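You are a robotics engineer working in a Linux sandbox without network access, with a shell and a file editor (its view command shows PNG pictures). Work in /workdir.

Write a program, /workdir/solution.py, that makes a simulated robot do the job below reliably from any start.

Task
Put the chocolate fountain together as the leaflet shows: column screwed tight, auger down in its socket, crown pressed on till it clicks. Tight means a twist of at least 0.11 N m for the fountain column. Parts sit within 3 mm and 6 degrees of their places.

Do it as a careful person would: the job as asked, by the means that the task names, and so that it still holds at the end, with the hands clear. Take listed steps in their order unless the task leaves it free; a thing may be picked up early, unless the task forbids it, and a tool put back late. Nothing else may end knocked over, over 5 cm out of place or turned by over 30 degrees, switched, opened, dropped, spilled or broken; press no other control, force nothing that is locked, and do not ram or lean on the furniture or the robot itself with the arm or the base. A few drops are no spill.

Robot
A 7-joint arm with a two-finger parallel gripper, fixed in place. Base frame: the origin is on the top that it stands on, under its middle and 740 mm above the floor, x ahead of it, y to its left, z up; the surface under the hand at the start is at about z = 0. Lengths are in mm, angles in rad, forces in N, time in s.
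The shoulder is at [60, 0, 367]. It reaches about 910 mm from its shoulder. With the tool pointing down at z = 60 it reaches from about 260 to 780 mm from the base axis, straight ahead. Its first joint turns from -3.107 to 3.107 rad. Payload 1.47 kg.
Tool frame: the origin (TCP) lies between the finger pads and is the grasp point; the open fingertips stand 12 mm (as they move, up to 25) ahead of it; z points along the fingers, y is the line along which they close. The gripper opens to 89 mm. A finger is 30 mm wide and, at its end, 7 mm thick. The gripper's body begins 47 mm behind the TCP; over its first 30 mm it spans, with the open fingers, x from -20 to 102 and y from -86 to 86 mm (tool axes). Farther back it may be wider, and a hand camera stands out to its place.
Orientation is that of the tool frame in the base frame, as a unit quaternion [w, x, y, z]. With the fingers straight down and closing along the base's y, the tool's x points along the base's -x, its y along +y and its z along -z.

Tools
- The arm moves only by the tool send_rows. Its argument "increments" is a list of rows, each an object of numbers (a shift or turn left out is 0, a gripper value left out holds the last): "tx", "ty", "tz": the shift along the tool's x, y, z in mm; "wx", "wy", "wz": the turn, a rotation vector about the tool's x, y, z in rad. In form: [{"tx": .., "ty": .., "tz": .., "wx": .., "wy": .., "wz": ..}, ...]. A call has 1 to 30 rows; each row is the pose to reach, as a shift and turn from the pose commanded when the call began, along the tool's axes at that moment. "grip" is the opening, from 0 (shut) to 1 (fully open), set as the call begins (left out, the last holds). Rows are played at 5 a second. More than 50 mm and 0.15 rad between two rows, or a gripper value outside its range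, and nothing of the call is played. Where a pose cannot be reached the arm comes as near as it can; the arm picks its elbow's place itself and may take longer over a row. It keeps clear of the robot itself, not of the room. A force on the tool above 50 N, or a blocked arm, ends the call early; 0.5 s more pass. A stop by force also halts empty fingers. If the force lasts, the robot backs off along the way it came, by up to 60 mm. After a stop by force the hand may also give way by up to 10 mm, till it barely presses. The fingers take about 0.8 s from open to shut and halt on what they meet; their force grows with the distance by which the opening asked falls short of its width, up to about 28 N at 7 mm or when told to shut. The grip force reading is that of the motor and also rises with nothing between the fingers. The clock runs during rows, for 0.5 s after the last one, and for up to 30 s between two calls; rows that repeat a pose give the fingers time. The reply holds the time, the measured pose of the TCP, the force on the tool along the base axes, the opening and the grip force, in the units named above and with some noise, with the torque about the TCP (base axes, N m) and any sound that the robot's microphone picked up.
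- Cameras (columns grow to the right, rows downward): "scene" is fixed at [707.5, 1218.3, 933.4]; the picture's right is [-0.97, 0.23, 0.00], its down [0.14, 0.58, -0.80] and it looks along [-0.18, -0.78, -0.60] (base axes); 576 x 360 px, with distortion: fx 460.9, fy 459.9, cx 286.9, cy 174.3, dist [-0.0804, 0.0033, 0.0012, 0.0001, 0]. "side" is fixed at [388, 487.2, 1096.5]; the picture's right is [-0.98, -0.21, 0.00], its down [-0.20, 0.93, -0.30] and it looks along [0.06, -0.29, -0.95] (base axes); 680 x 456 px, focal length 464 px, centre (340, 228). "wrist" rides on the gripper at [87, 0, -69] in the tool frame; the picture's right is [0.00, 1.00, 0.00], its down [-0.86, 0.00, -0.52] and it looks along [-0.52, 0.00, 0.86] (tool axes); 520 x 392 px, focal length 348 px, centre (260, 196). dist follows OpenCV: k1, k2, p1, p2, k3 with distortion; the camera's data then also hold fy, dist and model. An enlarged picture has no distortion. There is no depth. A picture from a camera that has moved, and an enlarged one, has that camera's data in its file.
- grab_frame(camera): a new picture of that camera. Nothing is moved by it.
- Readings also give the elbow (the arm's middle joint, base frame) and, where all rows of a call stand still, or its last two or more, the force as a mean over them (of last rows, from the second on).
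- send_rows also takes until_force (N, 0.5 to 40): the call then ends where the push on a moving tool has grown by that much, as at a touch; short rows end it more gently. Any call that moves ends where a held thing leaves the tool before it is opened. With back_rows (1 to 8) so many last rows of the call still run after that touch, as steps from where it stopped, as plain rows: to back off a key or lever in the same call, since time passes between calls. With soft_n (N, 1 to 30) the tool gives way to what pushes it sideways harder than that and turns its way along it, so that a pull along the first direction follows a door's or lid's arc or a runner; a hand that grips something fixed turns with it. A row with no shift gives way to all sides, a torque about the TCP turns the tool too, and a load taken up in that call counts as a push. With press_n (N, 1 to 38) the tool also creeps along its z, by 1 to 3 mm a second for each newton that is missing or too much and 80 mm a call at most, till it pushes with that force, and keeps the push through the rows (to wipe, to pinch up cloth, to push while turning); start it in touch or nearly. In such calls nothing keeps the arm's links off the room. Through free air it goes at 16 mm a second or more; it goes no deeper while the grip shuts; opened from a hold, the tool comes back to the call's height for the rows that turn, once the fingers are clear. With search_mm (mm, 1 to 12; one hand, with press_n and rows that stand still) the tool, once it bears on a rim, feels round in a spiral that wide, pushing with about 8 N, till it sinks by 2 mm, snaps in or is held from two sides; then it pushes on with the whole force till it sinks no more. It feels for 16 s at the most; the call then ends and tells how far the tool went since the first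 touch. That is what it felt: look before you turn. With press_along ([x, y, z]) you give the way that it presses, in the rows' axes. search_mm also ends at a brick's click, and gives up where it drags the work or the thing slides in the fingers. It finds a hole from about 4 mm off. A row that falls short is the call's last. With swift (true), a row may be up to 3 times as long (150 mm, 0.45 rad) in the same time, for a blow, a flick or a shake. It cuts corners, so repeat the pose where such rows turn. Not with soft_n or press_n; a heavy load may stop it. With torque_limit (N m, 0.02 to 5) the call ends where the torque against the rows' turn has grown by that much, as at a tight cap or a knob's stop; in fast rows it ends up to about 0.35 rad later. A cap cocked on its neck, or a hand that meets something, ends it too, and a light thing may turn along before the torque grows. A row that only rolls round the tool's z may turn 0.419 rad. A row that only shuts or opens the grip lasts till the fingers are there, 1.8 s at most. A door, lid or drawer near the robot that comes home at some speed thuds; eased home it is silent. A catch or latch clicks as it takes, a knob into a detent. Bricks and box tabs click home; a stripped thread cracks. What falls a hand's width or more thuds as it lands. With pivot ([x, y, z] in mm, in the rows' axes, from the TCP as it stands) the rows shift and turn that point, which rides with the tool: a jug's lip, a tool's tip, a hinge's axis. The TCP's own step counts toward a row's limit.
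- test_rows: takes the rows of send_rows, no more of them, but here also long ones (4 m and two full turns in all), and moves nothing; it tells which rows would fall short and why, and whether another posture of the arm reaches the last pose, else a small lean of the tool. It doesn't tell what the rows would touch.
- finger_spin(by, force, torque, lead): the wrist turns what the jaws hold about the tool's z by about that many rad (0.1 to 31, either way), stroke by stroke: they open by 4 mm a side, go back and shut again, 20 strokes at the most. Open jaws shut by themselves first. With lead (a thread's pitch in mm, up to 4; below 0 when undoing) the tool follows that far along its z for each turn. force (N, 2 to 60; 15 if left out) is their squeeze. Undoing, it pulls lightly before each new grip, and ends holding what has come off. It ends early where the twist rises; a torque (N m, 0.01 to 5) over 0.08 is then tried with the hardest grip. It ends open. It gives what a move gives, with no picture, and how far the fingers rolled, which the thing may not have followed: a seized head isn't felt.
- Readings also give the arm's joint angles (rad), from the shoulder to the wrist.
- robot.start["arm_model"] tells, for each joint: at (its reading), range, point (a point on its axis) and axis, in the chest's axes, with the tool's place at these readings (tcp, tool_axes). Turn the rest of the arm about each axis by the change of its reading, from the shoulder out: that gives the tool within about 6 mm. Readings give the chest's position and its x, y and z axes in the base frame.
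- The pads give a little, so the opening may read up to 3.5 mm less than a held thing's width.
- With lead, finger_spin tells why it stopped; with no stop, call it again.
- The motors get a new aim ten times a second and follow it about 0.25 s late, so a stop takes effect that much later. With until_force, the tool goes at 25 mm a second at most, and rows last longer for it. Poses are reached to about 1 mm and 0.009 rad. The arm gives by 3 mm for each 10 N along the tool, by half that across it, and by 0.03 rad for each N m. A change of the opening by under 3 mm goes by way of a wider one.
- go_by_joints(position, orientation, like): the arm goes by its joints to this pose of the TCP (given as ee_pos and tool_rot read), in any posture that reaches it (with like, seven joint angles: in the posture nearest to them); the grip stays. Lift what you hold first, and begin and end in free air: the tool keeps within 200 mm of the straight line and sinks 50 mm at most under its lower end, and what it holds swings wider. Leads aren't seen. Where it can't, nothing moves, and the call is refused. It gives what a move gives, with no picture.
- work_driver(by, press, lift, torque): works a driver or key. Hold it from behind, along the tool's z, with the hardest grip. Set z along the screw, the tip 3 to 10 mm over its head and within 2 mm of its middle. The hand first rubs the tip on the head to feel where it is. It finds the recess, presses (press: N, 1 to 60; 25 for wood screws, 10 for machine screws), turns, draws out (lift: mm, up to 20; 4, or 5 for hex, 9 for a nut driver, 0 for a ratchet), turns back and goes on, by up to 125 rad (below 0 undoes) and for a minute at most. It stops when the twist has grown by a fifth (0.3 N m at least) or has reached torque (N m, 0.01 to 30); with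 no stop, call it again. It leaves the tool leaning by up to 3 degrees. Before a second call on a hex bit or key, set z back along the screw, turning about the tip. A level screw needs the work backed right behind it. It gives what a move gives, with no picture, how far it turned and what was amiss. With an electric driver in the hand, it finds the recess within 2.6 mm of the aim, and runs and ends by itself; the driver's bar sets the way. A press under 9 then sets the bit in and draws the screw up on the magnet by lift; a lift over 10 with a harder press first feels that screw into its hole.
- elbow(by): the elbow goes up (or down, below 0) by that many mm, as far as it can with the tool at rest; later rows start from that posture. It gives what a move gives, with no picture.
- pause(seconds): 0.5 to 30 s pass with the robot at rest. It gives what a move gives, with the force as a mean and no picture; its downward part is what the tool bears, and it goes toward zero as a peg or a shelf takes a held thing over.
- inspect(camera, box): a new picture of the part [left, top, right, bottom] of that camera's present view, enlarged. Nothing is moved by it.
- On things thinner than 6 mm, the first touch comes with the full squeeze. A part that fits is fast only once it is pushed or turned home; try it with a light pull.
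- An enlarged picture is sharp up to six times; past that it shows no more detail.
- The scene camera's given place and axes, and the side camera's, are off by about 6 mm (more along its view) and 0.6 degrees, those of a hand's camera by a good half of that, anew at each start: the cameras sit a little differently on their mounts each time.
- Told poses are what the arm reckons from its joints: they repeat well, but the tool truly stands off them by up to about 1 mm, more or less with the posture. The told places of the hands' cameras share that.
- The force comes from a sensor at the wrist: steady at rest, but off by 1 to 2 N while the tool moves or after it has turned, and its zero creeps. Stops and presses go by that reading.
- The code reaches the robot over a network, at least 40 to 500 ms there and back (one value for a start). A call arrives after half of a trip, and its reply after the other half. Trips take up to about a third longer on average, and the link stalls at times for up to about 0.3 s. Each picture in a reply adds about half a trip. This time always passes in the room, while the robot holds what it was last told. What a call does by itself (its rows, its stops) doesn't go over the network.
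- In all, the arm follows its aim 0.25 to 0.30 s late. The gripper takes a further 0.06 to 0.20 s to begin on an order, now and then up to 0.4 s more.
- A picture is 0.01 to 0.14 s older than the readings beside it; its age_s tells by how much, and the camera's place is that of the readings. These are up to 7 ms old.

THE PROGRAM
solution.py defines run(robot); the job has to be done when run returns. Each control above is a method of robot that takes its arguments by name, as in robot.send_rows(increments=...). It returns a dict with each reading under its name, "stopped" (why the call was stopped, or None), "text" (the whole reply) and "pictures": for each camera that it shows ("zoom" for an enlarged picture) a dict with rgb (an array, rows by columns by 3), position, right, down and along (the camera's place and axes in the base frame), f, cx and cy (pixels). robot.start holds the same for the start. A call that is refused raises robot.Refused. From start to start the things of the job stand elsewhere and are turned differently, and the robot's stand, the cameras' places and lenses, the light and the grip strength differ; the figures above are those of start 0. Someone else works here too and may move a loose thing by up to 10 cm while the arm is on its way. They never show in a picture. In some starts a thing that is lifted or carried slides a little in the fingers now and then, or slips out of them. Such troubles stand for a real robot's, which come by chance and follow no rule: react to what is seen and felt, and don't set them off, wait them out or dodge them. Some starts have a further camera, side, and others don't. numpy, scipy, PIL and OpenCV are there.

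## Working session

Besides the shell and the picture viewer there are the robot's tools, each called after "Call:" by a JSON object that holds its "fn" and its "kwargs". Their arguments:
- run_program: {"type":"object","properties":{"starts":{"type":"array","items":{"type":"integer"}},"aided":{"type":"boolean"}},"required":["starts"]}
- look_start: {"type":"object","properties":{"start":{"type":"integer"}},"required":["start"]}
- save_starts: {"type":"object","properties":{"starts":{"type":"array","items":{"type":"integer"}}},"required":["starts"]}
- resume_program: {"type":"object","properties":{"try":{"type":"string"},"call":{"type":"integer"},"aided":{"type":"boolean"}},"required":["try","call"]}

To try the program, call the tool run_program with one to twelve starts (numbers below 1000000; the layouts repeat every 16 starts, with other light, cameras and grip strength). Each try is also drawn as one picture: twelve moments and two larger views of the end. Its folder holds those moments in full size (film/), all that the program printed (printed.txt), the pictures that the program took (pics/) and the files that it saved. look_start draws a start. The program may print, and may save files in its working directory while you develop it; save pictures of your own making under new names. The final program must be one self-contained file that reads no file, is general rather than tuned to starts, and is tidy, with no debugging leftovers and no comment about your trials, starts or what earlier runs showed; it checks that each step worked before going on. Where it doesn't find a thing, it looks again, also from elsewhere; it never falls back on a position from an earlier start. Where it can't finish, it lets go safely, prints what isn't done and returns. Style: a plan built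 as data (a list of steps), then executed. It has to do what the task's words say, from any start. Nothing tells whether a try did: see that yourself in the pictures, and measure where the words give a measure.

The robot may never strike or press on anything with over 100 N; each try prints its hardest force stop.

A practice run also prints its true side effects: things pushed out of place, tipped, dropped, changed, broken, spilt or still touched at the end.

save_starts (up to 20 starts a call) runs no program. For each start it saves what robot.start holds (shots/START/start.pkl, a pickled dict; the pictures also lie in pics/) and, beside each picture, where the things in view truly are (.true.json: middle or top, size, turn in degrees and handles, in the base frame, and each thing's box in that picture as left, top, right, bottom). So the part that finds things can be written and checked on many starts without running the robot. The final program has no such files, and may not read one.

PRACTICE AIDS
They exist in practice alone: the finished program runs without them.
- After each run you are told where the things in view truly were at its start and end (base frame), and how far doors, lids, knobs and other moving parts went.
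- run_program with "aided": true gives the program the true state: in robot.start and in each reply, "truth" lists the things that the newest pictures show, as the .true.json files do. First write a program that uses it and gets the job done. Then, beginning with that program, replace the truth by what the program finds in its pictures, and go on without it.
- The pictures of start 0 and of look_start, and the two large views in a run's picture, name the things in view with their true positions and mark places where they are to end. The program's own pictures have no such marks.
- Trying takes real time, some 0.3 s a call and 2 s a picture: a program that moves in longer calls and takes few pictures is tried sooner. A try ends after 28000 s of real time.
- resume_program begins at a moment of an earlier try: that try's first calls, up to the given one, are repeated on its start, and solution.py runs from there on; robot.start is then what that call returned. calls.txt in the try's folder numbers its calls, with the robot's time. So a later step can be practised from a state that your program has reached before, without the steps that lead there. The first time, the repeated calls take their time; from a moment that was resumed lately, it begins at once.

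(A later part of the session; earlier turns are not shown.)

```bash
cd /workdir && cat src/30_arm.py src/60_plan.py
```

```text
# ---------------------------------------------------------------- the arm and the room

FULL_GAP = 89.0
WRIST_BALL = (0, 0, -250, 75)
STAND = (-125, -133, -50), (143, 218, 102)


def fingers_shape(gap):
    """The edges of the fingertips that the hand camera sees against the room, in the tool frame."""
    tip, y = tip_reach(gap) - 0.5, gap / 2 + 0.4
    one = np.array([[(-12, y, tip), (12, y, tip)], [(-15.5, y, tip - 4), (-15.5, y, tip - 28)],
                    [(15.5, y + 6.7, tip - 3), (15.5, y + 6.7, tip - 15)], [(14.5, y + 1, tip), (14.5, y + 5.7, tip)]])
    return drawing(np.r_[one, one * [1, -1, 1]], 30, 2)


def finger_balls(gap):
    tip, y = tip_reach(gap), gap / 2
    one = [(x, y + 3.2, tip - back, 3.2) for x in (-12.5, -4, 4, 12.5) for back in (3.5, 14, 30)]
    one += [(x, y + 7, tip - back, 5) for x in (-4, 4) for back in (15, 30)]
    return np.r_[one, np.array(one) * [1, -1, 1, 1]]


def palm_balls(gap):
    """Balls (x, y, z, radius) that fill the hand behind its fingers, camera included."""
    tip, y = tip_reach(gap), gap / 2
    one = [(-6, y + 10, tip - 48, 8), (6, y + 10, tip - 48, 8), (0, y + 26, tip - 62, 11),
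           (0, 40 + 0.8 * y, -45 - y / 2, 12), (0, 20, -88, 30), (0, 10, -125, 35), (-45, 5, -93, 15),
           (-45, 5, -110, 15), (93, 8, -82, 17), (62, 3, -103, 11)]
    one += [(x, side, -60, 14) for x in (-10, 10) for side in (6, 21, 36)] + [(24, 4, -52, 6), (24, 14, -52, 6)]
    return np.r_[one, np.array(one) * [1, -1, 1, 1]]


def part_balls(shape, T):
    outline = np.concatenate([np.linspace(a, b, int(norm(b - a) / 20) + 1, endpoint=False)
                              for a, b in zip(shape.hull, shape.hull[1:])] + [shape.hull[-1:]])
    points = carry(T, [r * heading(angle) + h * Z for r, h in outline for angle in around(6 + int(r / 6))])
    return np.c_[points, np.full(len(points), 2.0)]


def box_distance(points, low, high):
    beyond = np.maximum(low - points, points - high)
    return norm(np.maximum(beyond, 0), axis=-1) + np.minimum(beyond.max(-1), 0)


class Room:
    """What the arm has to keep clear of. The bench and its shelf are laid out from the red board."""

    def __init__(self, board):
        self.board = board
        self.leaflet = None
        self.shapes, self.parts, self.built = dict(SHAPES), {}, ['base']
        self.unknown_below = 280.0

    def ground(self, points):
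        return BOARD_TOP * np.all(np.abs(local(self.board, points)[..., :2]) < BOARD_HALF, axis=-1)

    def others(self, *names):
        return [(self.shapes[name], T) for name, T in self.parts.items() if name not in names]

    def seat(self, name):
        return self.parts['base'] @ pose(PARTS[name].seat * Z)

    def build(self, name):
        """Counts the part as one with the base from now on."""
        self.parts.pop(name, None)
        self.built.append(name)
        self.shapes['base'] = assembled(self.built)

    def taken(self, point, name):
        """Whether that point is off the bench, or something other than the named part stands there."""
        if np.any(np.abs(local(self.board, point)[:2]) > TABLE_HALF) or self.leaflet_distance(point) < 0:
            return True
        return any(shape.distance(T, point) < 3 or norm(shape.middle(T) - point) < 30
                   for shape, T in self.others(name, 'holder'))

    def spots(self, cell):
        """A grid over the bare bench within the arm's reach."""
        grid = carry(self.board, corners(*[np.arange(cell / 2 - half, half, cell) for half in TABLE_HALF], [0]))
        free = np.minimum(box_distance(grid + 20 * Z, *STAND), self.leaflet_distance(grid + 30 * Z))
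        return grid[(free > -20) & (norm(grid, axis=1) < 1000)]

    def leaflet_distance(self, points, open_sides=False):
        """The leaflet's stand is a wedge, of which only the sheet, the foot and a narrower prop are solid."""
        if self.leaflet is None:
            return np.full(np.shape(points)[:-1], np.inf)
        p = local(self.leaflet, points)
        box = box_distance(p, (-LEAFLET_HALF_WIDTH, 0, 0), (LEAFLET_HALF_WIDTH, LEAFLET_DEPTH, LEAFLET_HEIGHT))
        sheet = p @ unit(np.array([0, -LEAFLET_HEIGHT, LEAFLET_LEAN]))
        hollow = np.min([-sheet - 6, p[..., 2] - 4, np.abs(p[..., 0]) - LEAFLET_PROP], axis=0)
        return np.max([box, sheet, hollow] if open_sides else [box, sheet], axis=0) - 2

    def distance(self, points, skip=(), ground=True):
        b = local(self.board, points)
        board = box_distance(b, (*-BOARD_HALF, 0), (*BOARD_HALF, BOARD_TOP))
        shelf = np.hypot(np.maximum(170 - b[..., 1], 0), np.maximum(515 - b[..., 2], 0))
        posts = np.hypot(np.abs(b[..., 0]) - 585, b[..., 1] - 385) - 40
        stand = box_distance(points, *STAND)
        pole = norm(points[..., :2] - (-85, 160), axis=-1) - 30
        gaps = [450 - b[..., 1], shelf, posts, stand, pole, self.leaflet_distance(points, open_sides=True)]
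        if ground:
            gaps += [points[..., 2] - self.unknown_below, board]
        gaps = np.min(gaps, axis=0)
        low = points[..., 2] < 400
        for shape, T in self.others(*skip):
            gaps[low] = np.minimum(gaps[low], shape.distance(T, points[low]))
        return gaps


class Kinematics:
    """The arm's model; every method takes many postures at once."""

    ROLLS = [0, 2, 4, 6]

    def __init__(self, start):
        model, chest = start['arm_model'], np.array(start['chest position'])
        self.at, self.limits = np.array(model['at']), np.array(model['range']).T
        self.points, self.axes = chest + model['point'], unit(np.array(model['axis']))
        self.tool = frame(chest + model['tcp'], self.axes[6], model['tool_axes'][0])
        self.cross = np.array([np.cross(np.eye(3), axis) for axis in self.axes])
        p, a = self.points, self.axes
        balls = [(2, p[1] + share * (p[2] - p[1]), 72) for share in (0.35, 0.7)] + [(2, p[3], 85)]
        balls += [(4, p[4] - back * a[4], 62) for back in (300, 230, 160)]
        balls += [(4, p[4] - back * a[4] + side * a[5], 52) for back, side in ((140, -50), (70, -62), (0, -50), (0, 5))]
        balls += [(5, p[6] - back * a[6], 42) for back in (15, 55, 95)]
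        self.ball_links, self.ball_centres, self.ball_radii = map(np.array, zip(*balls))

    def links(self, q):
        change = (np.atleast_2d(q) - self.at)[..., None, None]
        T = np.zeros((len(change), 7, 4, 4))
        T[..., :3, :3] = np.eye(3) + np.sin(change) * self.cross + (1 - np.cos(change)) * (self.cross @ self.cross)
        T[..., :3, 3] = self.points - (T[..., :3, :3] @ self.points[..., None])[..., 0]
        T[..., 3, 3] = 1
        for joint in range(1, 7):
            T[:, joint] = T[:, joint - 1] @ T[:, joint]
        return T

    def tcp(self, q):
        return self.links(q)[:, 6] @ self.tool

    def seeds(self, targets):
        """Plain elbow-up postures that face the targets."""
        wrist = targets[:, :3, 3] - 250 * targets[:, :3, 2] - self.points[0]
        q = np.tile([0.0, 0.2, 0, 1.9, 0, 1.0, 0], (len(targets), 1))
        q[:, 0] = np.arctan2(wrist[:, 1], wrist[:, 0])
        R = self.tcp(q)[:, :3, :3].transpose(0, 2, 1) @ targets[:, :3, :3]
        q[:, 6] = np.arctan2(R[:, 1, 0] - R[:, 0, 1], R[:, 0, 0] + R[:, 1, 1])
        return q

    def solve(self, targets, q=None):
        """Postures for the targets, and which of them arrive. Given postures are carried on from."""
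        fresh = q is None
        q = self.seeds(targets) if fresh else np.array(q)
        rounds = 30 if fresh else 9
        low, high = self.limits
        for i in range(rounds):
            links = self.links(q)
            tcp = links[:, 6] @ self.tool
            miss = np.c_[(targets[:, :3, 3] - tcp[:, :3, 3]) / 300, turn_of(targets @ inv(tcp))]
            axes = (links[..., :3, :3] @ self.axes[..., None])[..., 0]
            points = (links[..., :3, :3] @ self.points[..., None])[..., 0] + links[..., :3, 3]
            Jt = np.concatenate([np.cross(axes, tcp[:, None, :3, 3] - points) / 300, axes], 2)
            J = Jt.transpose(0, 2, 1)
            wish = np.zeros_like(q)
            if fresh and i < rounds - 5:
                wish = 0.8 * (np.clip(q, low + 0.5, high - 0.5) - q) - q * [0, 0, 0.12, 0, 0.04, 0, 0]
            rest = miss[..., None] - J @ wish[..., None]
            step = wish + (Jt @ np.linalg.solve(J @ Jt + 2e-3 * np.eye(6), rest))[..., 0]
            q += step / np.maximum(1, np.abs(step).max(1, keepdims=True) / 0.4)
            if fresh:
                q[:, self.ROLLS] = (q[:, self.ROLLS] + np.pi) % (2 * np.pi) - np.pi
        nimble = np.linalg.eigvalsh(J @ Jt)[:, 0] > 0.07 ** 2
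        return q, nimble & (norm(miss, axis=1) < 4e-3) & self.within_limits(q)

    def within_limits(self, q):
        return np.all((q > self.limits[0] + 0.06) & (q < self.limits[1] - 0.06), axis=1)

    def strain(self, q):
        """How awkward the postures are."""
        low, high = self.limits
        return (2 * np.abs(np.clip(q, low + 0.5, high - 0.5) - q).sum(1) + 0.3 * np.abs(q[:, 2])
                + 0.2 * np.abs(q[:, 4]) + 2 * np.maximum(1.0 - q[:, 3], 0))

    def clearance(self, q, room, hand, skip=()):
        """The least gap between the room and the arm with the balls hand at its tool."""
        links = self.links(q)
        own, tcp = links[:, self.ball_links], links[:, 6] @ self.tool
        arm = (own[..., :3, :3] @ self.ball_centres[..., None])[..., 0] + own[..., :3, 3]
        tool = hand[:, :3] @ tcp[:, :3, :3].transpose(0, 2, 1) + tcp[:, None, :3, 3]
        centres, radii = np.concatenate([arm, tool], 1), np.r_[self.ball_radii + 8, hand[:, 3]]
        gaps = (room.distance(centres, skip) - radii).min(1)
        outer, outer_radii = centres[:, 6:], radii[6:]
        trunk = norm(outer - np.clip(outer, self.points[0] - 300 * Z, self.points[0]), axis=2) - 85
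        upper_arm = (norm(outer[:, :, None] - arm[:, None, :2], axis=3)).min(2) - 60
        return np.minimum(gaps, (np.minimum(trunk, upper_arm) - outer_radii).min(1))


Route = namedtuple('Route', 'cost index joints')


class Arm:
    """Moves the robot, and keeps its latest readings and what it holds."""

    def __init__(self, robot):
        self.robot, self.reading = robot, robot.start
        self.model = Kinematics(robot.start)
        self.room = None
        self.held, self.grip, self.in_hand = None, None, None
        self.clicked = False
        self.chance = np.random.default_rng(0)

    def call(self, control, **arguments):
        try:
            reply = getattr(self.robot, control)(**arguments)
        except self.robot.Refused as refusal:
            raise Trouble(f'{control} was refused: {refusal}') from None
        if 'ee_pos' in reply:
            self.reading = reply
        self.clicked |= any(sound in str(reply.get('heard')) for sound in ('snap', 'click'))
        return reply

    @property
    def tcp(self):
        w, x, y, z = self.reading['tool_rot']
        return pose(self.reading['ee_pos'], Rotation.from_quat([x, y, z, w]).as_rotvec())

    @property
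    def part(self):
        """The pose of the held part."""
        return self.tcp @ self.in_hand

    @property
    def joints(self):
        return np.array(self.reading['joint angles'])

    @property
    def gap(self):
        return self.reading['finger_gap']

    def rest(self):
        """Waits a moment and gives the mean force on the tool."""
        reply = self.call('pause', seconds=0.5)
        return np.array(reply.get('mean force', reply['wrist_force']))

    def hand_balls(self):
        balls = [finger_balls(self.gap), palm_balls(self.gap)]
        if self.held:
            balls.append(part_balls(SHAPES[self.held], self.in_hand))
        return np.concatenate(balls)

    def set_gap(self, gap, rows=2):
        return self.call('send_rows', increments=[{'tz': 0.0}] * rows, grip=float(np.clip(gap / FULL_GAP, 0, 1)))

    def line(self, target, step=20.0, **options):
        """Goes straight to the pose. Tells whether the move ran to its end."""
        change = inv(self.tcp) @ target
        shift, turn = change[:3, 3], turn_of(change)
        count = int(max(norm(shift) / step, norm(turn) / 0.08)) + 1
        if count > 30:
            return self.line(self.tcp @ pose(shift / 2, turn / 2), step, **options) and self.line(target, step, **options)
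        rows = [dict(zip(('tx', 'ty', 'tz', 'wx', 'wy', 'wz'), (np.r_[shift, turn] * (i + 1) / count).tolist()))
                for i in range(count)]
        return not self.call('send_rows', increments=rows, **options)['stopped']

    def settle(self, target, within=0.25):
        """Goes to a pose in free air and takes out what is left over."""
        for _ in range(3):
            change = inv(self.tcp) @ target
            if norm(change[:3, 3]) < within and norm(turn_of(change)) < within / 80:
                break
            if not self.line(target):
                raise Trouble(f'the arm was stopped: {self.reading["stopped"]}')

    def routes(self, paths, hand, margin, costs=0.0, skip=(), here=False):
        """Ranks those paths (rows of tool poses) that the arm can follow with margin to spare.

        here: the arm keeps its present posture, else it may take up any at a path's beginning.
        """
        paths = np.asarray(paths)
        if not len(paths):
            return []
        index = np.arange(len(paths))
        first, ok = self.model.solve(paths[:, 0], np.tile(self.joints, (len(paths), 1)) if here else None)
        q, gaps, strain = first, np.zeros(paths.shape[:2]), np.zeros(len(paths))
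        for key in range(paths.shape[1]):
            if key:
                q, ok = self.model.solve(paths[index, key], q)
            if ok.any():
                index, q = index[ok], q[ok]
                gaps[index, key] = self.model.clearance(q, self.room, hand, skip)
                strain[index] = np.maximum(strain[index], self.model.strain(q))
                ok = gaps[index, key] > margin
            if not ok.any():
                return []
            index, q = index[ok], q[ok]
        tightness = 5 / np.clip(gaps - margin + 4, 4, 40)
        costs = costs + strain + tightness.max(1) + tightness.mean(1) + 0.04 * np.abs(first - self.joints).max(1)
        return [Route(costs[i], i, first[i]) for i in index[np.argsort(costs[index])]]

    def back_out(self):
        """If the arm is close to something, goes straight to where it has more room."""
        hand, tcp = self.hand_balls(), self.tcp
        now = self.model.clearance(self.joints, self.room, hand)[0]
        if now > 20:
            return
        front = -self.room.board[:3, 1]
        ways = unit(np.array([Z, -tcp[:3, 2], front, front + 0.4 * Z, Z - unit(tcp[:3, 3] * [1, 1, 0])]))
        q, open_way, gaps = np.tile(self.joints, (len(ways), 1)), np.ones(len(ways), bool), now
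        best = now + 3, None
        for far in np.arange(15, 200, 15):
            targets = np.array([shifted(tcp, far * way) for way in ways])
            q, ok = self.model.solve(targets, q)
            before, gaps = gaps, self.model.clearance(q, self.room, hand)
            open_way &= ok & (gaps > np.minimum(np.maximum(now, before) - 2, 10))
            worth = np.where(open_way, np.minimum(gaps, 35) - 0.03 * far, -np.inf)
            if worth.max() > best[0]:
                best = worth.max(), targets[worth.argmax()]
        if best[1] is not None:
            self.line(best[1], step=10)

    def rise(self, far):
        """Goes straight up by that much, or as far as there is room."""
        hand, q, top = self.hand_balls(), self.joints[None], None
        margin = min(self.model.clearance(q, self.room, hand)[0] - 3, 30)
        for up in np.arange(20, far, 20):
            T = shifted(self.tcp, up * Z)
            q, ok = self.model.solve(T[None], q)
            if not ok[0] or self.model.clearance(q, self.room, hand)[0] < margin:
                break
            top = T
        if top is not None and not self.line(top):
            raise Trouble(f'the arm was stopped: {self.reading["stopped"]}')

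    def way_to(self, goal):
        """Postures that lead to the goal through free air, by up to two stops, or None. A load goes a short way."""
        ends, hand = np.array([self.joints, goal]), self.hand_balls()
        poses, end_gaps = self.model.tcp(ends), self.model.clearance(ends, self.room, hand)

        def fit(q):
            tcp = self.model.tcp(q)
            from_ends = norm(tcp[:, None, :3, 3] - poses[:, :3, 3], axis=2)
            needed = np.minimum(25, (end_gaps - 3 + 0.15 * np.maximum(from_ends - 50, 0)).min(1))
            good = self.model.within_limits(q) & (self.model.clearance(q, self.room, hand) > needed)
            if self.held:
                tilts, end_tilts = (np.arccos(np.clip((T @ self.in_hand)[:, 2, 2], -1, 1)) for T in (tcp, poses))
                good &= tilts < end_tilts.max() + 0.6
            return good

        @cache
        def free(a, b):
            return fit(np.linspace(nodes[a], nodes[b], int(np.abs(nodes[a] - nodes[b]).max() / 0.035) + 4)[1:]).all()

        shifts = [up * Z - forward * self.room.board[:3, 1] for up, forward in product((50, 130, 240), (0, 120))]
        raised = np.array([shifted(T, shift) for T in poses for shift in shifts])
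        stops = self.model.solve(raised, np.repeat(ends, len(shifts), axis=0))[0]
        scatter = self.chance.normal([0, -0.2, 0, 0, 0, 0, 0], [0.3, 0.35, 0.15, 0.35, 0.3, 0.35, 0.4], (900, 7))
        share, spread = self.chance.random((2, 900, 1))
        stops = np.r_[stops, ends[0] + share * (ends[1] - ends[0]) + (0.2 + spread) * scatter]
        nodes = np.r_[ends, stops[fit(stops)][:110]]
        length = np.abs((nodes[:, None] - nodes) * [1, 1.5, 1, 1, 0.6, 0.6, 0.4]).max(2) + 0.3
        if self.held:
            places = self.model.tcp(nodes)[:, :3, 3]
            length += norm((places[:, None] - places) / [200, 200, 100], axis=2)
        chains = [(0, *stops, 1) for count in range(3) for stops in permutations(range(2, len(nodes)), count)]
        for chain in sorted(chains, key=lambda chain: length[chain[:-1], chain[1:]].sum()):
            if free(*chain[-2:]) and all(map(free, chain, chain[1:])):
                return nodes[list(chain[1:])]
        return None

    def travel(self, routes):
        """Goes to the beginning of the best route to which there is a way, and gives its index."""
        self.back_out()
        for route in routes[:8]:
            way = self.way_to(route.joints)
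            if way is not None and all(self.swing(q) for q in way):
                return route.index
        raise NoWay('there is no free way for the arm')

    def swing(self, goal):
        """Goes by the joints, in pieces short enough for the arm to take the direct way."""
        q = np.linspace(self.joints, goal, 13)
        poses = self.model.tcp(q)
        p = poses[:, :3, 3]
        if norm(p - np.linspace(p[0], p[-1], 13), axis=1).max() > 130 or p[:, 2].min() < min(p[0, 2], p[-1, 2]) - 30:
            return self.swing(q[6]) and self.swing(goal)
        x, y, z, w = Rotation.from_matrix(poses[-1, :3, :3]).as_quat().tolist()
        try:
            reply = self.call('go_by_joints', position=p[-1].tolist(), orientation=[w, x, y, z], like=goal.tolist())
        except Trouble:
            return np.abs(goal - q[0]).max() > 0.4 and self.swing(q[6]) and self.swing(goal)
        if reply['stopped']:
            raise Trouble(f'the arm was stopped: {reply["stopped"]}')
        return True


# ---------------------------------------------------------------- the plan

Step = namedtuple('Step', 'words action arguments')

PLAN = [
    Step('find the parts', Job.survey, ()),
    Step('set the column on the base', Job.place, ('column',)),
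    Step('screw the column tight', Job.screw, ('column',)),
    Step('lower the auger into its socket', Job.place, ('auger',)),
    Step('put on the large tier', Job.place, ('large tier',)),
    Step('put on the medium tier', Job.place, ('medium tier',)),
    Step('put on the small tier', Job.place, ('small tier',)),
    Step('set the crown on the column', Job.place, ('crown',)),
    Step('press the crown till it clicks', Job.press, ('crown',)),
    Step('put on the auger guide', Job.place, ('guide',)),
    Step('take the hand away', Job.withdraw, ()),
]
ATTEMPTS = 10


def carried_out(job, step):
    for _ in range(ATTEMPTS):
        try:
            step.action(job, *step.arguments)
            return True
        except Trouble as trouble:
            print(f'Trying to {step.words}: {trouble}.')
    return False


def run(robot):
    job = Job(robot)
    for number, step in enumerate(PLAN):
        if not carried_out(job, step):
            carried_out(job, PLAN[-1])
            print('Not done:', '; '.join(left.words for left in PLAN[number:-1]) or step.words)
            return
    print('The fountain is put together.')
```

```bash
cd /workdir && cat src/40_eyes.py dev/x_log.py dev/build.sh
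```

```text
# ---------------------------------------------------------------- looking with the hand camera

SURE, CERTAIN = 0.34, 0.43
SWEEP_SPOTS = [(-280, -130, 0), (-280, 110, 0), (0, 200, 0), (280, 150, 0), (280, -130, 0), (0, -170, 0)]
CALIBRATION_LOOKS = [(380, 32, 0), (220, 32, 2), (220, 58, 2.6), (220, 4, 0), (220, 32, -2), (240, 58, -1.2)]


def surroundings(shape, T, margin):
    return (part_balls(shape, T)[:, None, :3] + margin * np.r_[np.eye(3), -np.eye(3)]).reshape(-1, 3)


class Eyes:
    """Takes pictures, and keeps the room's record of where the parts are."""

    def __init__(self, arm):
        self.arm, self.mount = arm, CAMERA_MOUNT
        self.lens = View.of(arm.robot.start['pictures']['wrist'])

    @property
    def room(self):
        return self.arm.room

    def snap(self, points=None):
        """A picture of the hand camera, enlarged so far as it still holds the given points."""
        self.arm.rest()
        tcp, gap = self.arm.tcp, self.arm.gap
        if points is None:
            picture = self.arm.call('grab_frame', camera='wrist')['pictures']['wrist']
        else:
            self.lens.camera = tcp @ self.mount
            pixels = self.lens.project(points)
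            middle = np.clip(pixels, 30, self.lens.size - 30).mean(0)
            low = np.maximum(np.minimum(pixels.min(0), middle - 30), 0)
            high = np.minimum(np.maximum(pixels.max(0), middle + 30), self.lens.size)
            picture = self.arm.call('inspect', camera='wrist', box=[int(v) for v in (*low, *high)])['pictures']['zoom']
        view = View.of(picture)
        view.camera = tcp @ self.mount
        tip = tip_reach(gap)
        for side in (1, -1):
            for half_width, inner, outer, front, back in ((17, -0.7, 7.5, -1, 42), (10, 5, 13, 7, 42),
                                                          (15, 0, 32, 40, 62)):
                view.cover(carry(tcp, corners((-half_width, half_width), side * (gap / 2 + np.array([inner, outer])),
                                              (tip - front, tip - back))))
        return view

    def face(self, point, distance, slant=30.0, bearing=None, target=None):
        """Brings the camera to look at the point from about that distance, slant (degrees) and bearing.

        With target, a part's name, nothing else should stand in the line of sight.
        """
        poses, costs = [], []
        for far, tip, azimuth in product((1, 1.3, 1.7, 2.2), (4, 18, 32, 46, 58), around(12)):
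            back = np.cos(np.radians(tip)) * Z + np.sin(np.radians(tip)) * heading(azimuth)
            eye = point + far * distance * back
            cost = 1.5 * (far - 1) + abs(tip - slant) / 25
            if bearing is not None:
                cost += 1.5 * (1 - np.cos(azimuth - bearing))
            if target:
                probes = point + min(SHAPES[target].reach, 50) * np.array([heading(a) for a in around(6)])
                sight_lines = np.linspace(probes, eye, 60)[4:]
                cost += 6 * np.mean(self.room.distance(sight_lines, (target,), ground=False).min(0) < 4)
            camera = frame(eye, -back, heading(azimuth + np.pi / 2))
            for roll in around(6):
                poses.append([camera @ pose(turn=roll * Z) @ pose(turn=-0.08 * X) @ inv(self.mount)])
                costs.append(cost + 1.5 * max(0.0, poses[-1][0][2, 2] + 0.8))
        hand = np.r_[self.arm.hand_balls(), finger_balls(FULL_GAP), palm_balls(FULL_GAP)]
        self.arm.travel(self.arm.routes(poses, hand, 28, np.array(costs)))
        if not self.arm.held and self.arm.gap < FULL_GAP - 2:
            self.arm.set_gap(FULL_GAP)

    def sweep(self, slant=0):
        """Pictures of the whole bench."""
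        views = []
        for spot in carry(self.room.board, SWEEP_SPOTS):
            with suppress(NoWay):
                self.face(spot, 480, slant)
                views.append(self.snap())
        if not views:
            raise Trouble('the arm cannot look over the bench')
        return views

    def survey(self):
        """Maps the bench and the things on it, and measures how the camera sits on the hand."""
        fixed = [View.of(self.arm.call('grab_frame', camera=camera)['pictures'][camera])
                 for camera in ('scene', 'side') if camera in self.arm.robot.start['pictures']]
        board = next((T for T in (find_board([view]) for view in fixed) if T is not None), None)
        if board is None:
            raise Trouble('the work board is not in sight')
        room = self.arm.room = Room(board)
        views = self.sweep()
        self.map_bench(views)
        room.unknown_below = SHAPES['auger'].height + BOARD_TOP
        self.find('base', views)
        self.calibrate(views)
        self.map_bench(views)
        room.parts['auger'] = room.parts['holder'] = room.board @ pose(HOLDER_ON_BOARD)
        for name in ('large tier', 'medium tier', 'small tier', 'crown', 'guide', 'column'):
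            sights = search(views, name, (0, 4) if name == 'column' else (0,), room.spots(SEARCH_CELL), room)
            if name == 'column' and not any(sight.score > 0.4 for sight in sights):
                sights += search(views, name, PARTS[name].fallen, room.spots(SEARCH_CELL), room)
            if sights:
                room.parts[name] = best_of(sights).pose
        room.unknown_below = 0.0

    def map_bench(self, views):
        board = find_board(views)
        if board is None:
            raise Trouble('the hand camera does not show the work board')
        halved = [view.reduced(2) for view in views]
        self.room.board = refine(halved, SHAPES['board'], board, blur=10, slack=ON_THE_BENCH).pose
        self.room.leaflet = find_leaflet(views, self.room.board)

    def calibrate(self, sweep):
        """Finds the camera's mount from looks at the base and at the fingers, and corrects the sweep by it."""
        shape, T = SHAPES['base'], self.room.parts['base']
        views, fits = [], []
        for distance, slant, bearing in CALIBRATION_LOOKS:
            self.face(on_axis(T, 75), distance, slant, bearing_of(T[:3, 3]) + bearing)
            view = self.snap(carry(T, corners((-105, 105), (-105, 105), (60, 100))))
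            sight = match(view, shape, attitudes(shape, T, (0, 3)), 15)
            if sight.score > SURE:
                views.append(view)
                fits.append(sight.pose)
        if len(views) < len(CALIBRATION_LOOKS) - 1:
            raise Trouble('the base went out of sight')
        mount, T, off = calibrate(views, fits, shape, self.mount)
        if off > 1.2:
            raise Trouble(f'the looks at the base disagree by {off:.1f} mm')
        blurred = View(np.mean([view.rgb for view in sweep], 0), mount, self.lens.f, self.lens.centre)
        fingers = refine([blurred], fingers_shape(FULL_GAP), pose(), blur=4, slack=(5, 5, 5, 1e-4, 1e-4, 1e-4)).pose
        for view in sweep:
            view.camera = view.camera @ inv(self.mount) @ mount
        self.mount = inv(fingers) @ mount
        for view in sweep + views:
            view.camera = view.camera @ inv(mount) @ self.mount
        T = refine(views, shape, T, blur=2.5).pose
        self.room.parts['base'] = frame(T[:3, 3], T[:3, 2], self.room.board[:3, 0])

    def read_name_plate(self):
        """Tells by its name plate how the base, and with it the auger's six-sided socket, is turned."""
        base, best = self.room.parts['base'], 0.0
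        bearing = bearing_of(-base[:3, 1])
        for _ in range(5):
            self.face(on_axis(base, 50), 280, 90, bearing)
            score, T = find_name_plate(self.snap(surroundings(SHAPES['base'], base, 0)), self.room)
            bearing = bearing_of(-T[:3, 1]) if score > 0.15 else bearing + 2.2
            if score > max(best, 0.15):
                self.room.parts['base'], best = T, score
            if best > 0.7:
                break

    def read_flight_end(self):
        """Tells by the upper end of its flight how the auger is turned. Looks closely till two looks agree."""
        shape, T = SHAPES['auger'], self.room.parts['auger']
        guesses, turns = [T @ pose(turn=spin * Z) for spin in np.linspace(-0.6, 0.6, 9)], [T[:3, 0]]
        for side in (-1.6, -2.3, -0.9, 1.2):
            self.face(on_axis(T, 170), 230, 40, bearing_of(T[:3, :3] @ heading(side)))
            view = self.snap(carry(T, corners((-16, 16), (-16, 16), (130, 205))))
            turn = match(view, shape, guesses, 3, keep=9, slack=(3, 3, 1, 0.01, 0.01, 0.5)).pose[:3, 0]
            if any(degrees_between(turn, earlier) < 4 for earlier in turns):
                self.room.parts['auger'] = frame(T[:3, 3], T[:3, 2], turn)
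                return
            turns.append(turn)

    def spot(self, name, T, tilts=(0,), span=8.0):
        """Looks for the part near the pose T, from where the camera is. It cannot have sunk into the bench."""
        shape = self.room.shapes[name]
        view = self.snap(surroundings(shape, T, span + 4))
        score, T = match(view, shape, attitudes(shape, T, tilts), span, self.room.others(name), keep=6,
                         slack=(30, 30, 1, 0.5, 0.5, 0.5))
        floor = self.room.ground(part_balls(shape, T)[:, :3]).min()
        sunk, to_eye = max(0.0, resting(shape, T, floor)[2, 3] - T[2, 3] - 0.5), view.eye - shape.middle(T)
        return Sight(score, shifted(T, sunk * to_eye / max(to_eye[2], norm(to_eye) / 2)))

    def confirm(self, name, T):
        """Goes to look at the pose T. If the part is there, notes just how it stands."""
        shape = self.room.shapes[name]
        try:
            self.face(shape.middle(T), 380, 45 if shape.height > 100 and T[2, 2] > 0.5 else 30, target=name)
        except NoWay:
            return False
        sight = self.spot(name, T, PARTS[name].tilts, 20)
        if sight.score > CERTAIN:
            self.room.parts[name] = sight.pose
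        return sight.score > CERTAIN

    def looks_round(self, last, earlier):
        """Pictures and spots to search in them: near the last known pose first, then all over the bench."""
        spots = self.room.spots(SEARCH_CELL)
        if last is not None:
            with suppress(NoWay):
                self.face(last[:3, 3], 430, 15)
                yield [self.snap()], spots[norm(spots[:, :2] - last[:2, 3], axis=1) < 220]
        if earlier:
            yield earlier, spots
        for slant in (0, 35):
            yield self.sweep(slant), spots

    def find(self, name, earlier=()):
        """Makes sure of where the part is, and searches for it if it is not where it was."""
        room, last = self.room, self.room.parts.get(name)
        if last is not None and self.confirm(name, last):
            return
        room.parts.pop(name, None)
        known_below = room.unknown_below
        room.unknown_below = max(known_below, room.shapes[name].height + BOARD_TOP)
        try:
            for views, spots in self.looks_round(last, earlier):
                for tilts in filter(None, (PARTS[name].tilts[:2], PARTS[name].fallen)):
                    sights = search(views, name, tilts, spots, room)
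                    if any(self.confirm(name, sight.pose) for sight in sights[:3] if sight.score > 0.17):
                        return
        finally:
            room.unknown_below = known_below
            if last is not None:
                room.parts.setdefault(name, last)
        raise Trouble(f'the {name} is nowhere to be seen')

    def check_hand(self):
        """Measures how the held part sits between the fingers.

        It may be as it was, have sunk, or have swung too; the simplest of these that fits the picture counts.
        """
        arm, shape = self.arm, SHAPES[self.arm.held]
        view = self.snap(np.r_[surroundings(shape, arm.part, 10), surroundings(shape, shifted(arm.part, -20 * Z), 5)])
        pads = frame(on_axis(arm.tcp, tip_reach(arm.gap) - 6), arm.tcp[:3, 1], -Z)
        view.camera, T = inv(pads) @ view.camera, inv(pads) @ arm.part
        others = [(other, inv(pads) @ place) for other, place in self.room.others()]
        unmoved = refine([view], shape, T, others, slack=(0.05, 0.05, 1, 0.02, 0.02, 2e-3))
        shifts = corners(range(0, 41, 5), range(-25, 26, 5) if unmoved.score < 0.5 else [0], [0])
        guesses = [pose(shift, angle * Z) @ T for shift in shifts for angle in np.arange(-8, 9) * 4 / shape.reach]
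        faces = carry(inv(pads) @ arm.tcp, corners((-12, 0, 12), [arm.gap / 2], tip_reach(arm.gap) - np.arange(0, 31, 6)))
        guesses = [T] + [guess for guess in guesses if shape.distance(guess, faces).min() < 3]
        swung = match(view, shape, guesses, 4, others, level=False, keep=10, slack=(20, 20, 1, 0.02, 0.02, 0.4))
        sunk = refine([view], shape, swung.pose, others, slack=(20, 0.02, 1, 0.02, 0.02, 1e-3), expected=T)
        score, T = best_of([Sight(unmoved.score + 0.08, unmoved.pose), Sight(sunk.score + 0.05, sunk.pose), swung])
        if arm.held == 'guide':
            spun = match(view, shape, attitudes(shape, T, (0,), 3), 3, others, False, slack=(1, 3, 1, 0.3, 0.02, 0.02))
            score, T = spun if spun.score > score else (score, T)
        if score > SURE:
            arm.in_hand = inv(arm.tcp) @ pads @ T
        return score > SURE

    def check_fountain(self):
        """Sees, past the held part, that the fountain is still there, and just where."""
        arm, shape, T = self.arm, self.room.shapes['base'], self.room.parts['base']
        view = self.snap(surroundings(shape, T, 3))
        others = [(SHAPES[arm.held], arm.part), *self.room.others('base')]
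        sight = refine([view], shape, T, others, slack=(0.3, 0.3, 0.05, 1e-4, 1e-4, 1e-4))
        if sight.score > 0.25:
            self.room.parts['base'] = sight.pose
        return sight.score > 0.12 or Trace(view, shape, T, 1, others).weights.sum() < 100

    def side_look(self, name, rise, bearing):
        """A close picture of the part that far above its seat, with the camera's pose in the fountain's frame."""
        room, shape, fountain = self.room, SHAPES[name], self.room.shapes['base']
        self.face(on_axis(room.seat(name), rise + shape.height - 15), 250, 58, bearing)
        view = self.snap(surroundings(fountain, room.parts['base'], 5))
        sight = match(view, fountain, [room.parts['base']], 8, [(shape, room.seat(name) @ pose(rise * Z))],
                      slack=(3, 3, 0.2, 2e-3, 2e-3, 2e-3))
        if sight.score < SURE:
            self.find('base')
            room.parts[name] = room.seat(name) @ pose(rise * Z)
            raise Trouble('the fountain was not where it had stood')
        room.parts['base'] = sight.pose
        T = room.seat(name) @ pose(rise * Z)
        showing = carry(T, view.outline(shape, T, 3, [(fountain, sight.pose)])[0])
        view = self.snap((showing[:, None] + corners((-10, 10), (-10, 10), (-10 - rise, 25))).reshape(-1, 3))
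        view.camera = inv(sight.pose) @ view.camera
        return view

    def measure(self, name):
        """Looks from two sides at how the part sits on the fountain. Tells whether it is there at all."""
        room, shape = self.room, SHAPES[name]
        rise = max(0.0, local(room.seat(name), room.parts[name][:3, 3])[2])
        views = [self.side_look(name, rise, None)]
        views.append(self.side_look(name, rise, bearing_of(room.parts['base'][:3, :3] @ -views[0].eye)))
        others, slack = [(room.shapes['base'], pose())], (1, 1, 20, 0.05, 0.05, 0.5)
        guesses = [T for up in np.arange(0, rise + 26, 5)
                   for T in attitudes(shape, pose((PARTS[name].seat + up) * Z), (0,))]
        fits = [match(view, shape, guesses, 4, others, level=False, slack=slack).pose for view in views]
        sight = best_of(refine(views, shape, T, others, blur=2.5, slack=slack) for T in fits)
        if sight.score > SURE:
            room.parts[name] = room.parts['base'] @ sight.pose
        return sight.score > SURE




# ---- dev logging
import pickle,time,os,traceback
np.set_printoptions(suppress=True,linewidth=200,precision=1)
_L=open('log.txt','w');_S={'n':0,'arm':None,'view':None}
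def _log(*a):
    print('%6.1f'%_S['arm'].reading['time_s'],*a,file=_L,flush=True)
def _desc(T,sh=None): return f"{(sh.middle(T) if sh else T[:3,3])} ax{(np.degrees(T[:2,2]))} t{degrees_between(T[:3,2],Z):.1f} yaw{np.degrees(bearing_of(T[:3,0])):.0f}"
def _wrap(cls,name,after=None,before=None):
    f=getattr(cls,name)
    def g(self,*a,**k):
        b=before(self,*a,**k) if before else None
        try: r=f(self,*a,**k)
        except Trouble as e:
            if not getattr(e,'seen',0): e.seen=1;_log('!!',name,e)
            raise
        if after: after(self,r,b,*a,**k)
        return r
    setattr(cls,name,g)
def _call(self,r,b,c,**k):
    _S['arm']=self;_S['calls']=_S.get('calls',0)+1
    extra=[l for l in r['text'].split('\n') if l and ':' not in l and c not in('inspect','grab_frame')]
    if c=='go_by_joints' and np.abs(self.joints-k['like']).max()>0.35: _log('  joints off',(self.joints-k['like']).round(2).tolist())
    if r.get('stopped') or r.get('heard') or extra or 'search_mm' in k: _log('  call',_S['calls'],c,str(r.get('stopped')).replace('the force on the tool changed by as much as was asked','TOUCH').split('; the comm')[0],r.get('heard'),extra,r.get('ee_pos'),'F',r.get('wrist_force'),'M',r.get('moment'),'gap',r.get('finger_gap'),r.get('fingers rolled',''))
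_wrap(Arm,'call',_call)
def _snap(self,v,b,points=None):
    _S['n']+=1;os.makedirs('d',exist_ok=True);room=self.room;arm=self.arm
    _S.setdefault('all',[]).append(dict(jpg=cv2.imencode('.png',v.rgb)[1],camera=v.camera.copy(),f=v.f,centre=v.centre,free=np.packbits(v.free),tcp=arm.tcp,gap=arm.gap,q=arm.joints,held=arm.held,grip=arm.grip and tuple(arm.grip),in_hand=arm.in_hand,parts=dict(room.parts),built=list(room.built),board=room.board,leaflet=room.leaflet,mount=self.mount,call=_S['calls']))
    d=_S['all'][-1];d['size']=v.size;del d['jpg']
    pickle.dump(_S['all'],open('snaps.pkl','wb'))
_wrap(Eyes,'snap',_snap)
_m=match
def match(*a,**k):
    s=_m(*a,**k);_S.setdefault('sc',[]).append(round(float(s.score),2));return s
_r=refine
def refine(*a,**k):
    s=_r(*a,**k);_S['rs']=round(float(s.score),2);_S['mx']=max(_S.get('mx',0),_S['rs']);return s
_se=search
def search(views,name,tilts,*a):
    t=time.process_time();r=_se(views,name,tilts,*a);_log(' search',name,tilts,len(views),[(round(float(s.score),2),SHAPES[name].middle(s.pose).round()) for s in r[:2]],'%.0fs'%(time.process_time()-t));return r
_wrap(Eyes,'spot',lambda s,r,b,n,T,*a,**k:_log(f' spot#{_S["n"]}',n,'%.2f'%r.score,_desc(r.pose,SHAPES[n]),'d',SHAPES[n].middle(r.pose)-SHAPES[n].middle(T)))
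_wrap(Eyes,'calibrate',lambda s,r,b,*a:_log(' calib',_S['sc'][-6:],s.mount[:3,3]-CAMERA_MOUNT[:3,3],_desc(s.room.parts['base'])))
_wrap(Eyes,'check_hand',lambda s,r,b:_log(f' hand#{_S["n"]}',r,_S['mx'],'d',s.arm.in_hand[:3,3]-b[:3,3],np.degrees(turn_of(s.arm.in_hand@inv(b))),'y%.1f'%s.arm.in_hand[1,3],'gap',s.arm.gap),lambda s:(_S.update(mx=0),s.arm.in_hand)[1])
_wrap(Eyes,'check_fountain',lambda s,r,b:_log(f' fount#{_S["n"]}',r,_S['rs'],'d',s.room.parts['base'][:3,3]-b[:3,3]),lambda s:s.room.parts['base'])
_wrap(Eyes,'measure',lambda s,r,b,n,*a,**k:_log(f' measure#{_S["n"]}',n,r,_S['sc'][-4:],_S['rs'],_desc(pose(-SHAPES[n].height/2*Z)@inv(s.room.seat(n))@s.room.parts[n],SHAPES[n]),'base',_desc(s.room.parts['base'])))
_wrap(Eyes,'read_name_plate',lambda s,r,b:_log(f' plate#{_S["n"]}',_desc(s.room.parts['base'])))
_wrap(Eyes,'read_flight_end',lambda s,r,b:_log(f' flight#{_S["n"]}',_S['sc'][-1],_desc(s.room.parts['auger'])))
_wrap(Job,'pick',lambda s,r,b,n:_log(' picked',n,r,'lean %.0f'%np.degrees(np.arctan2(-s.arm.in_hand[0,2],-s.arm.in_hand[2,2])),'gap',s.arm.gap))
_wrap(Job,'lower',lambda s,r,b,*a:_log(' lower',a,r,'%.1f'%s.above_seat()))
_wrap(Job,'set_down',lambda s,r,n:_log(' set_down',n,_desc(s.room.parts[n],SHAPES[n])),lambda s:s.arm.held)
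_co=carried_out
def carried_out(job,step):
    _S['arm']=job.arm;_log('==',step.words,'call',_S.get('calls',0))
    try: return _co(job,step)
    except Exception: _log(traceback.format_exc());raise
#!/bin/bash
cd /workdir; cat src/[0-8]*.py "$@" > solution.py
```

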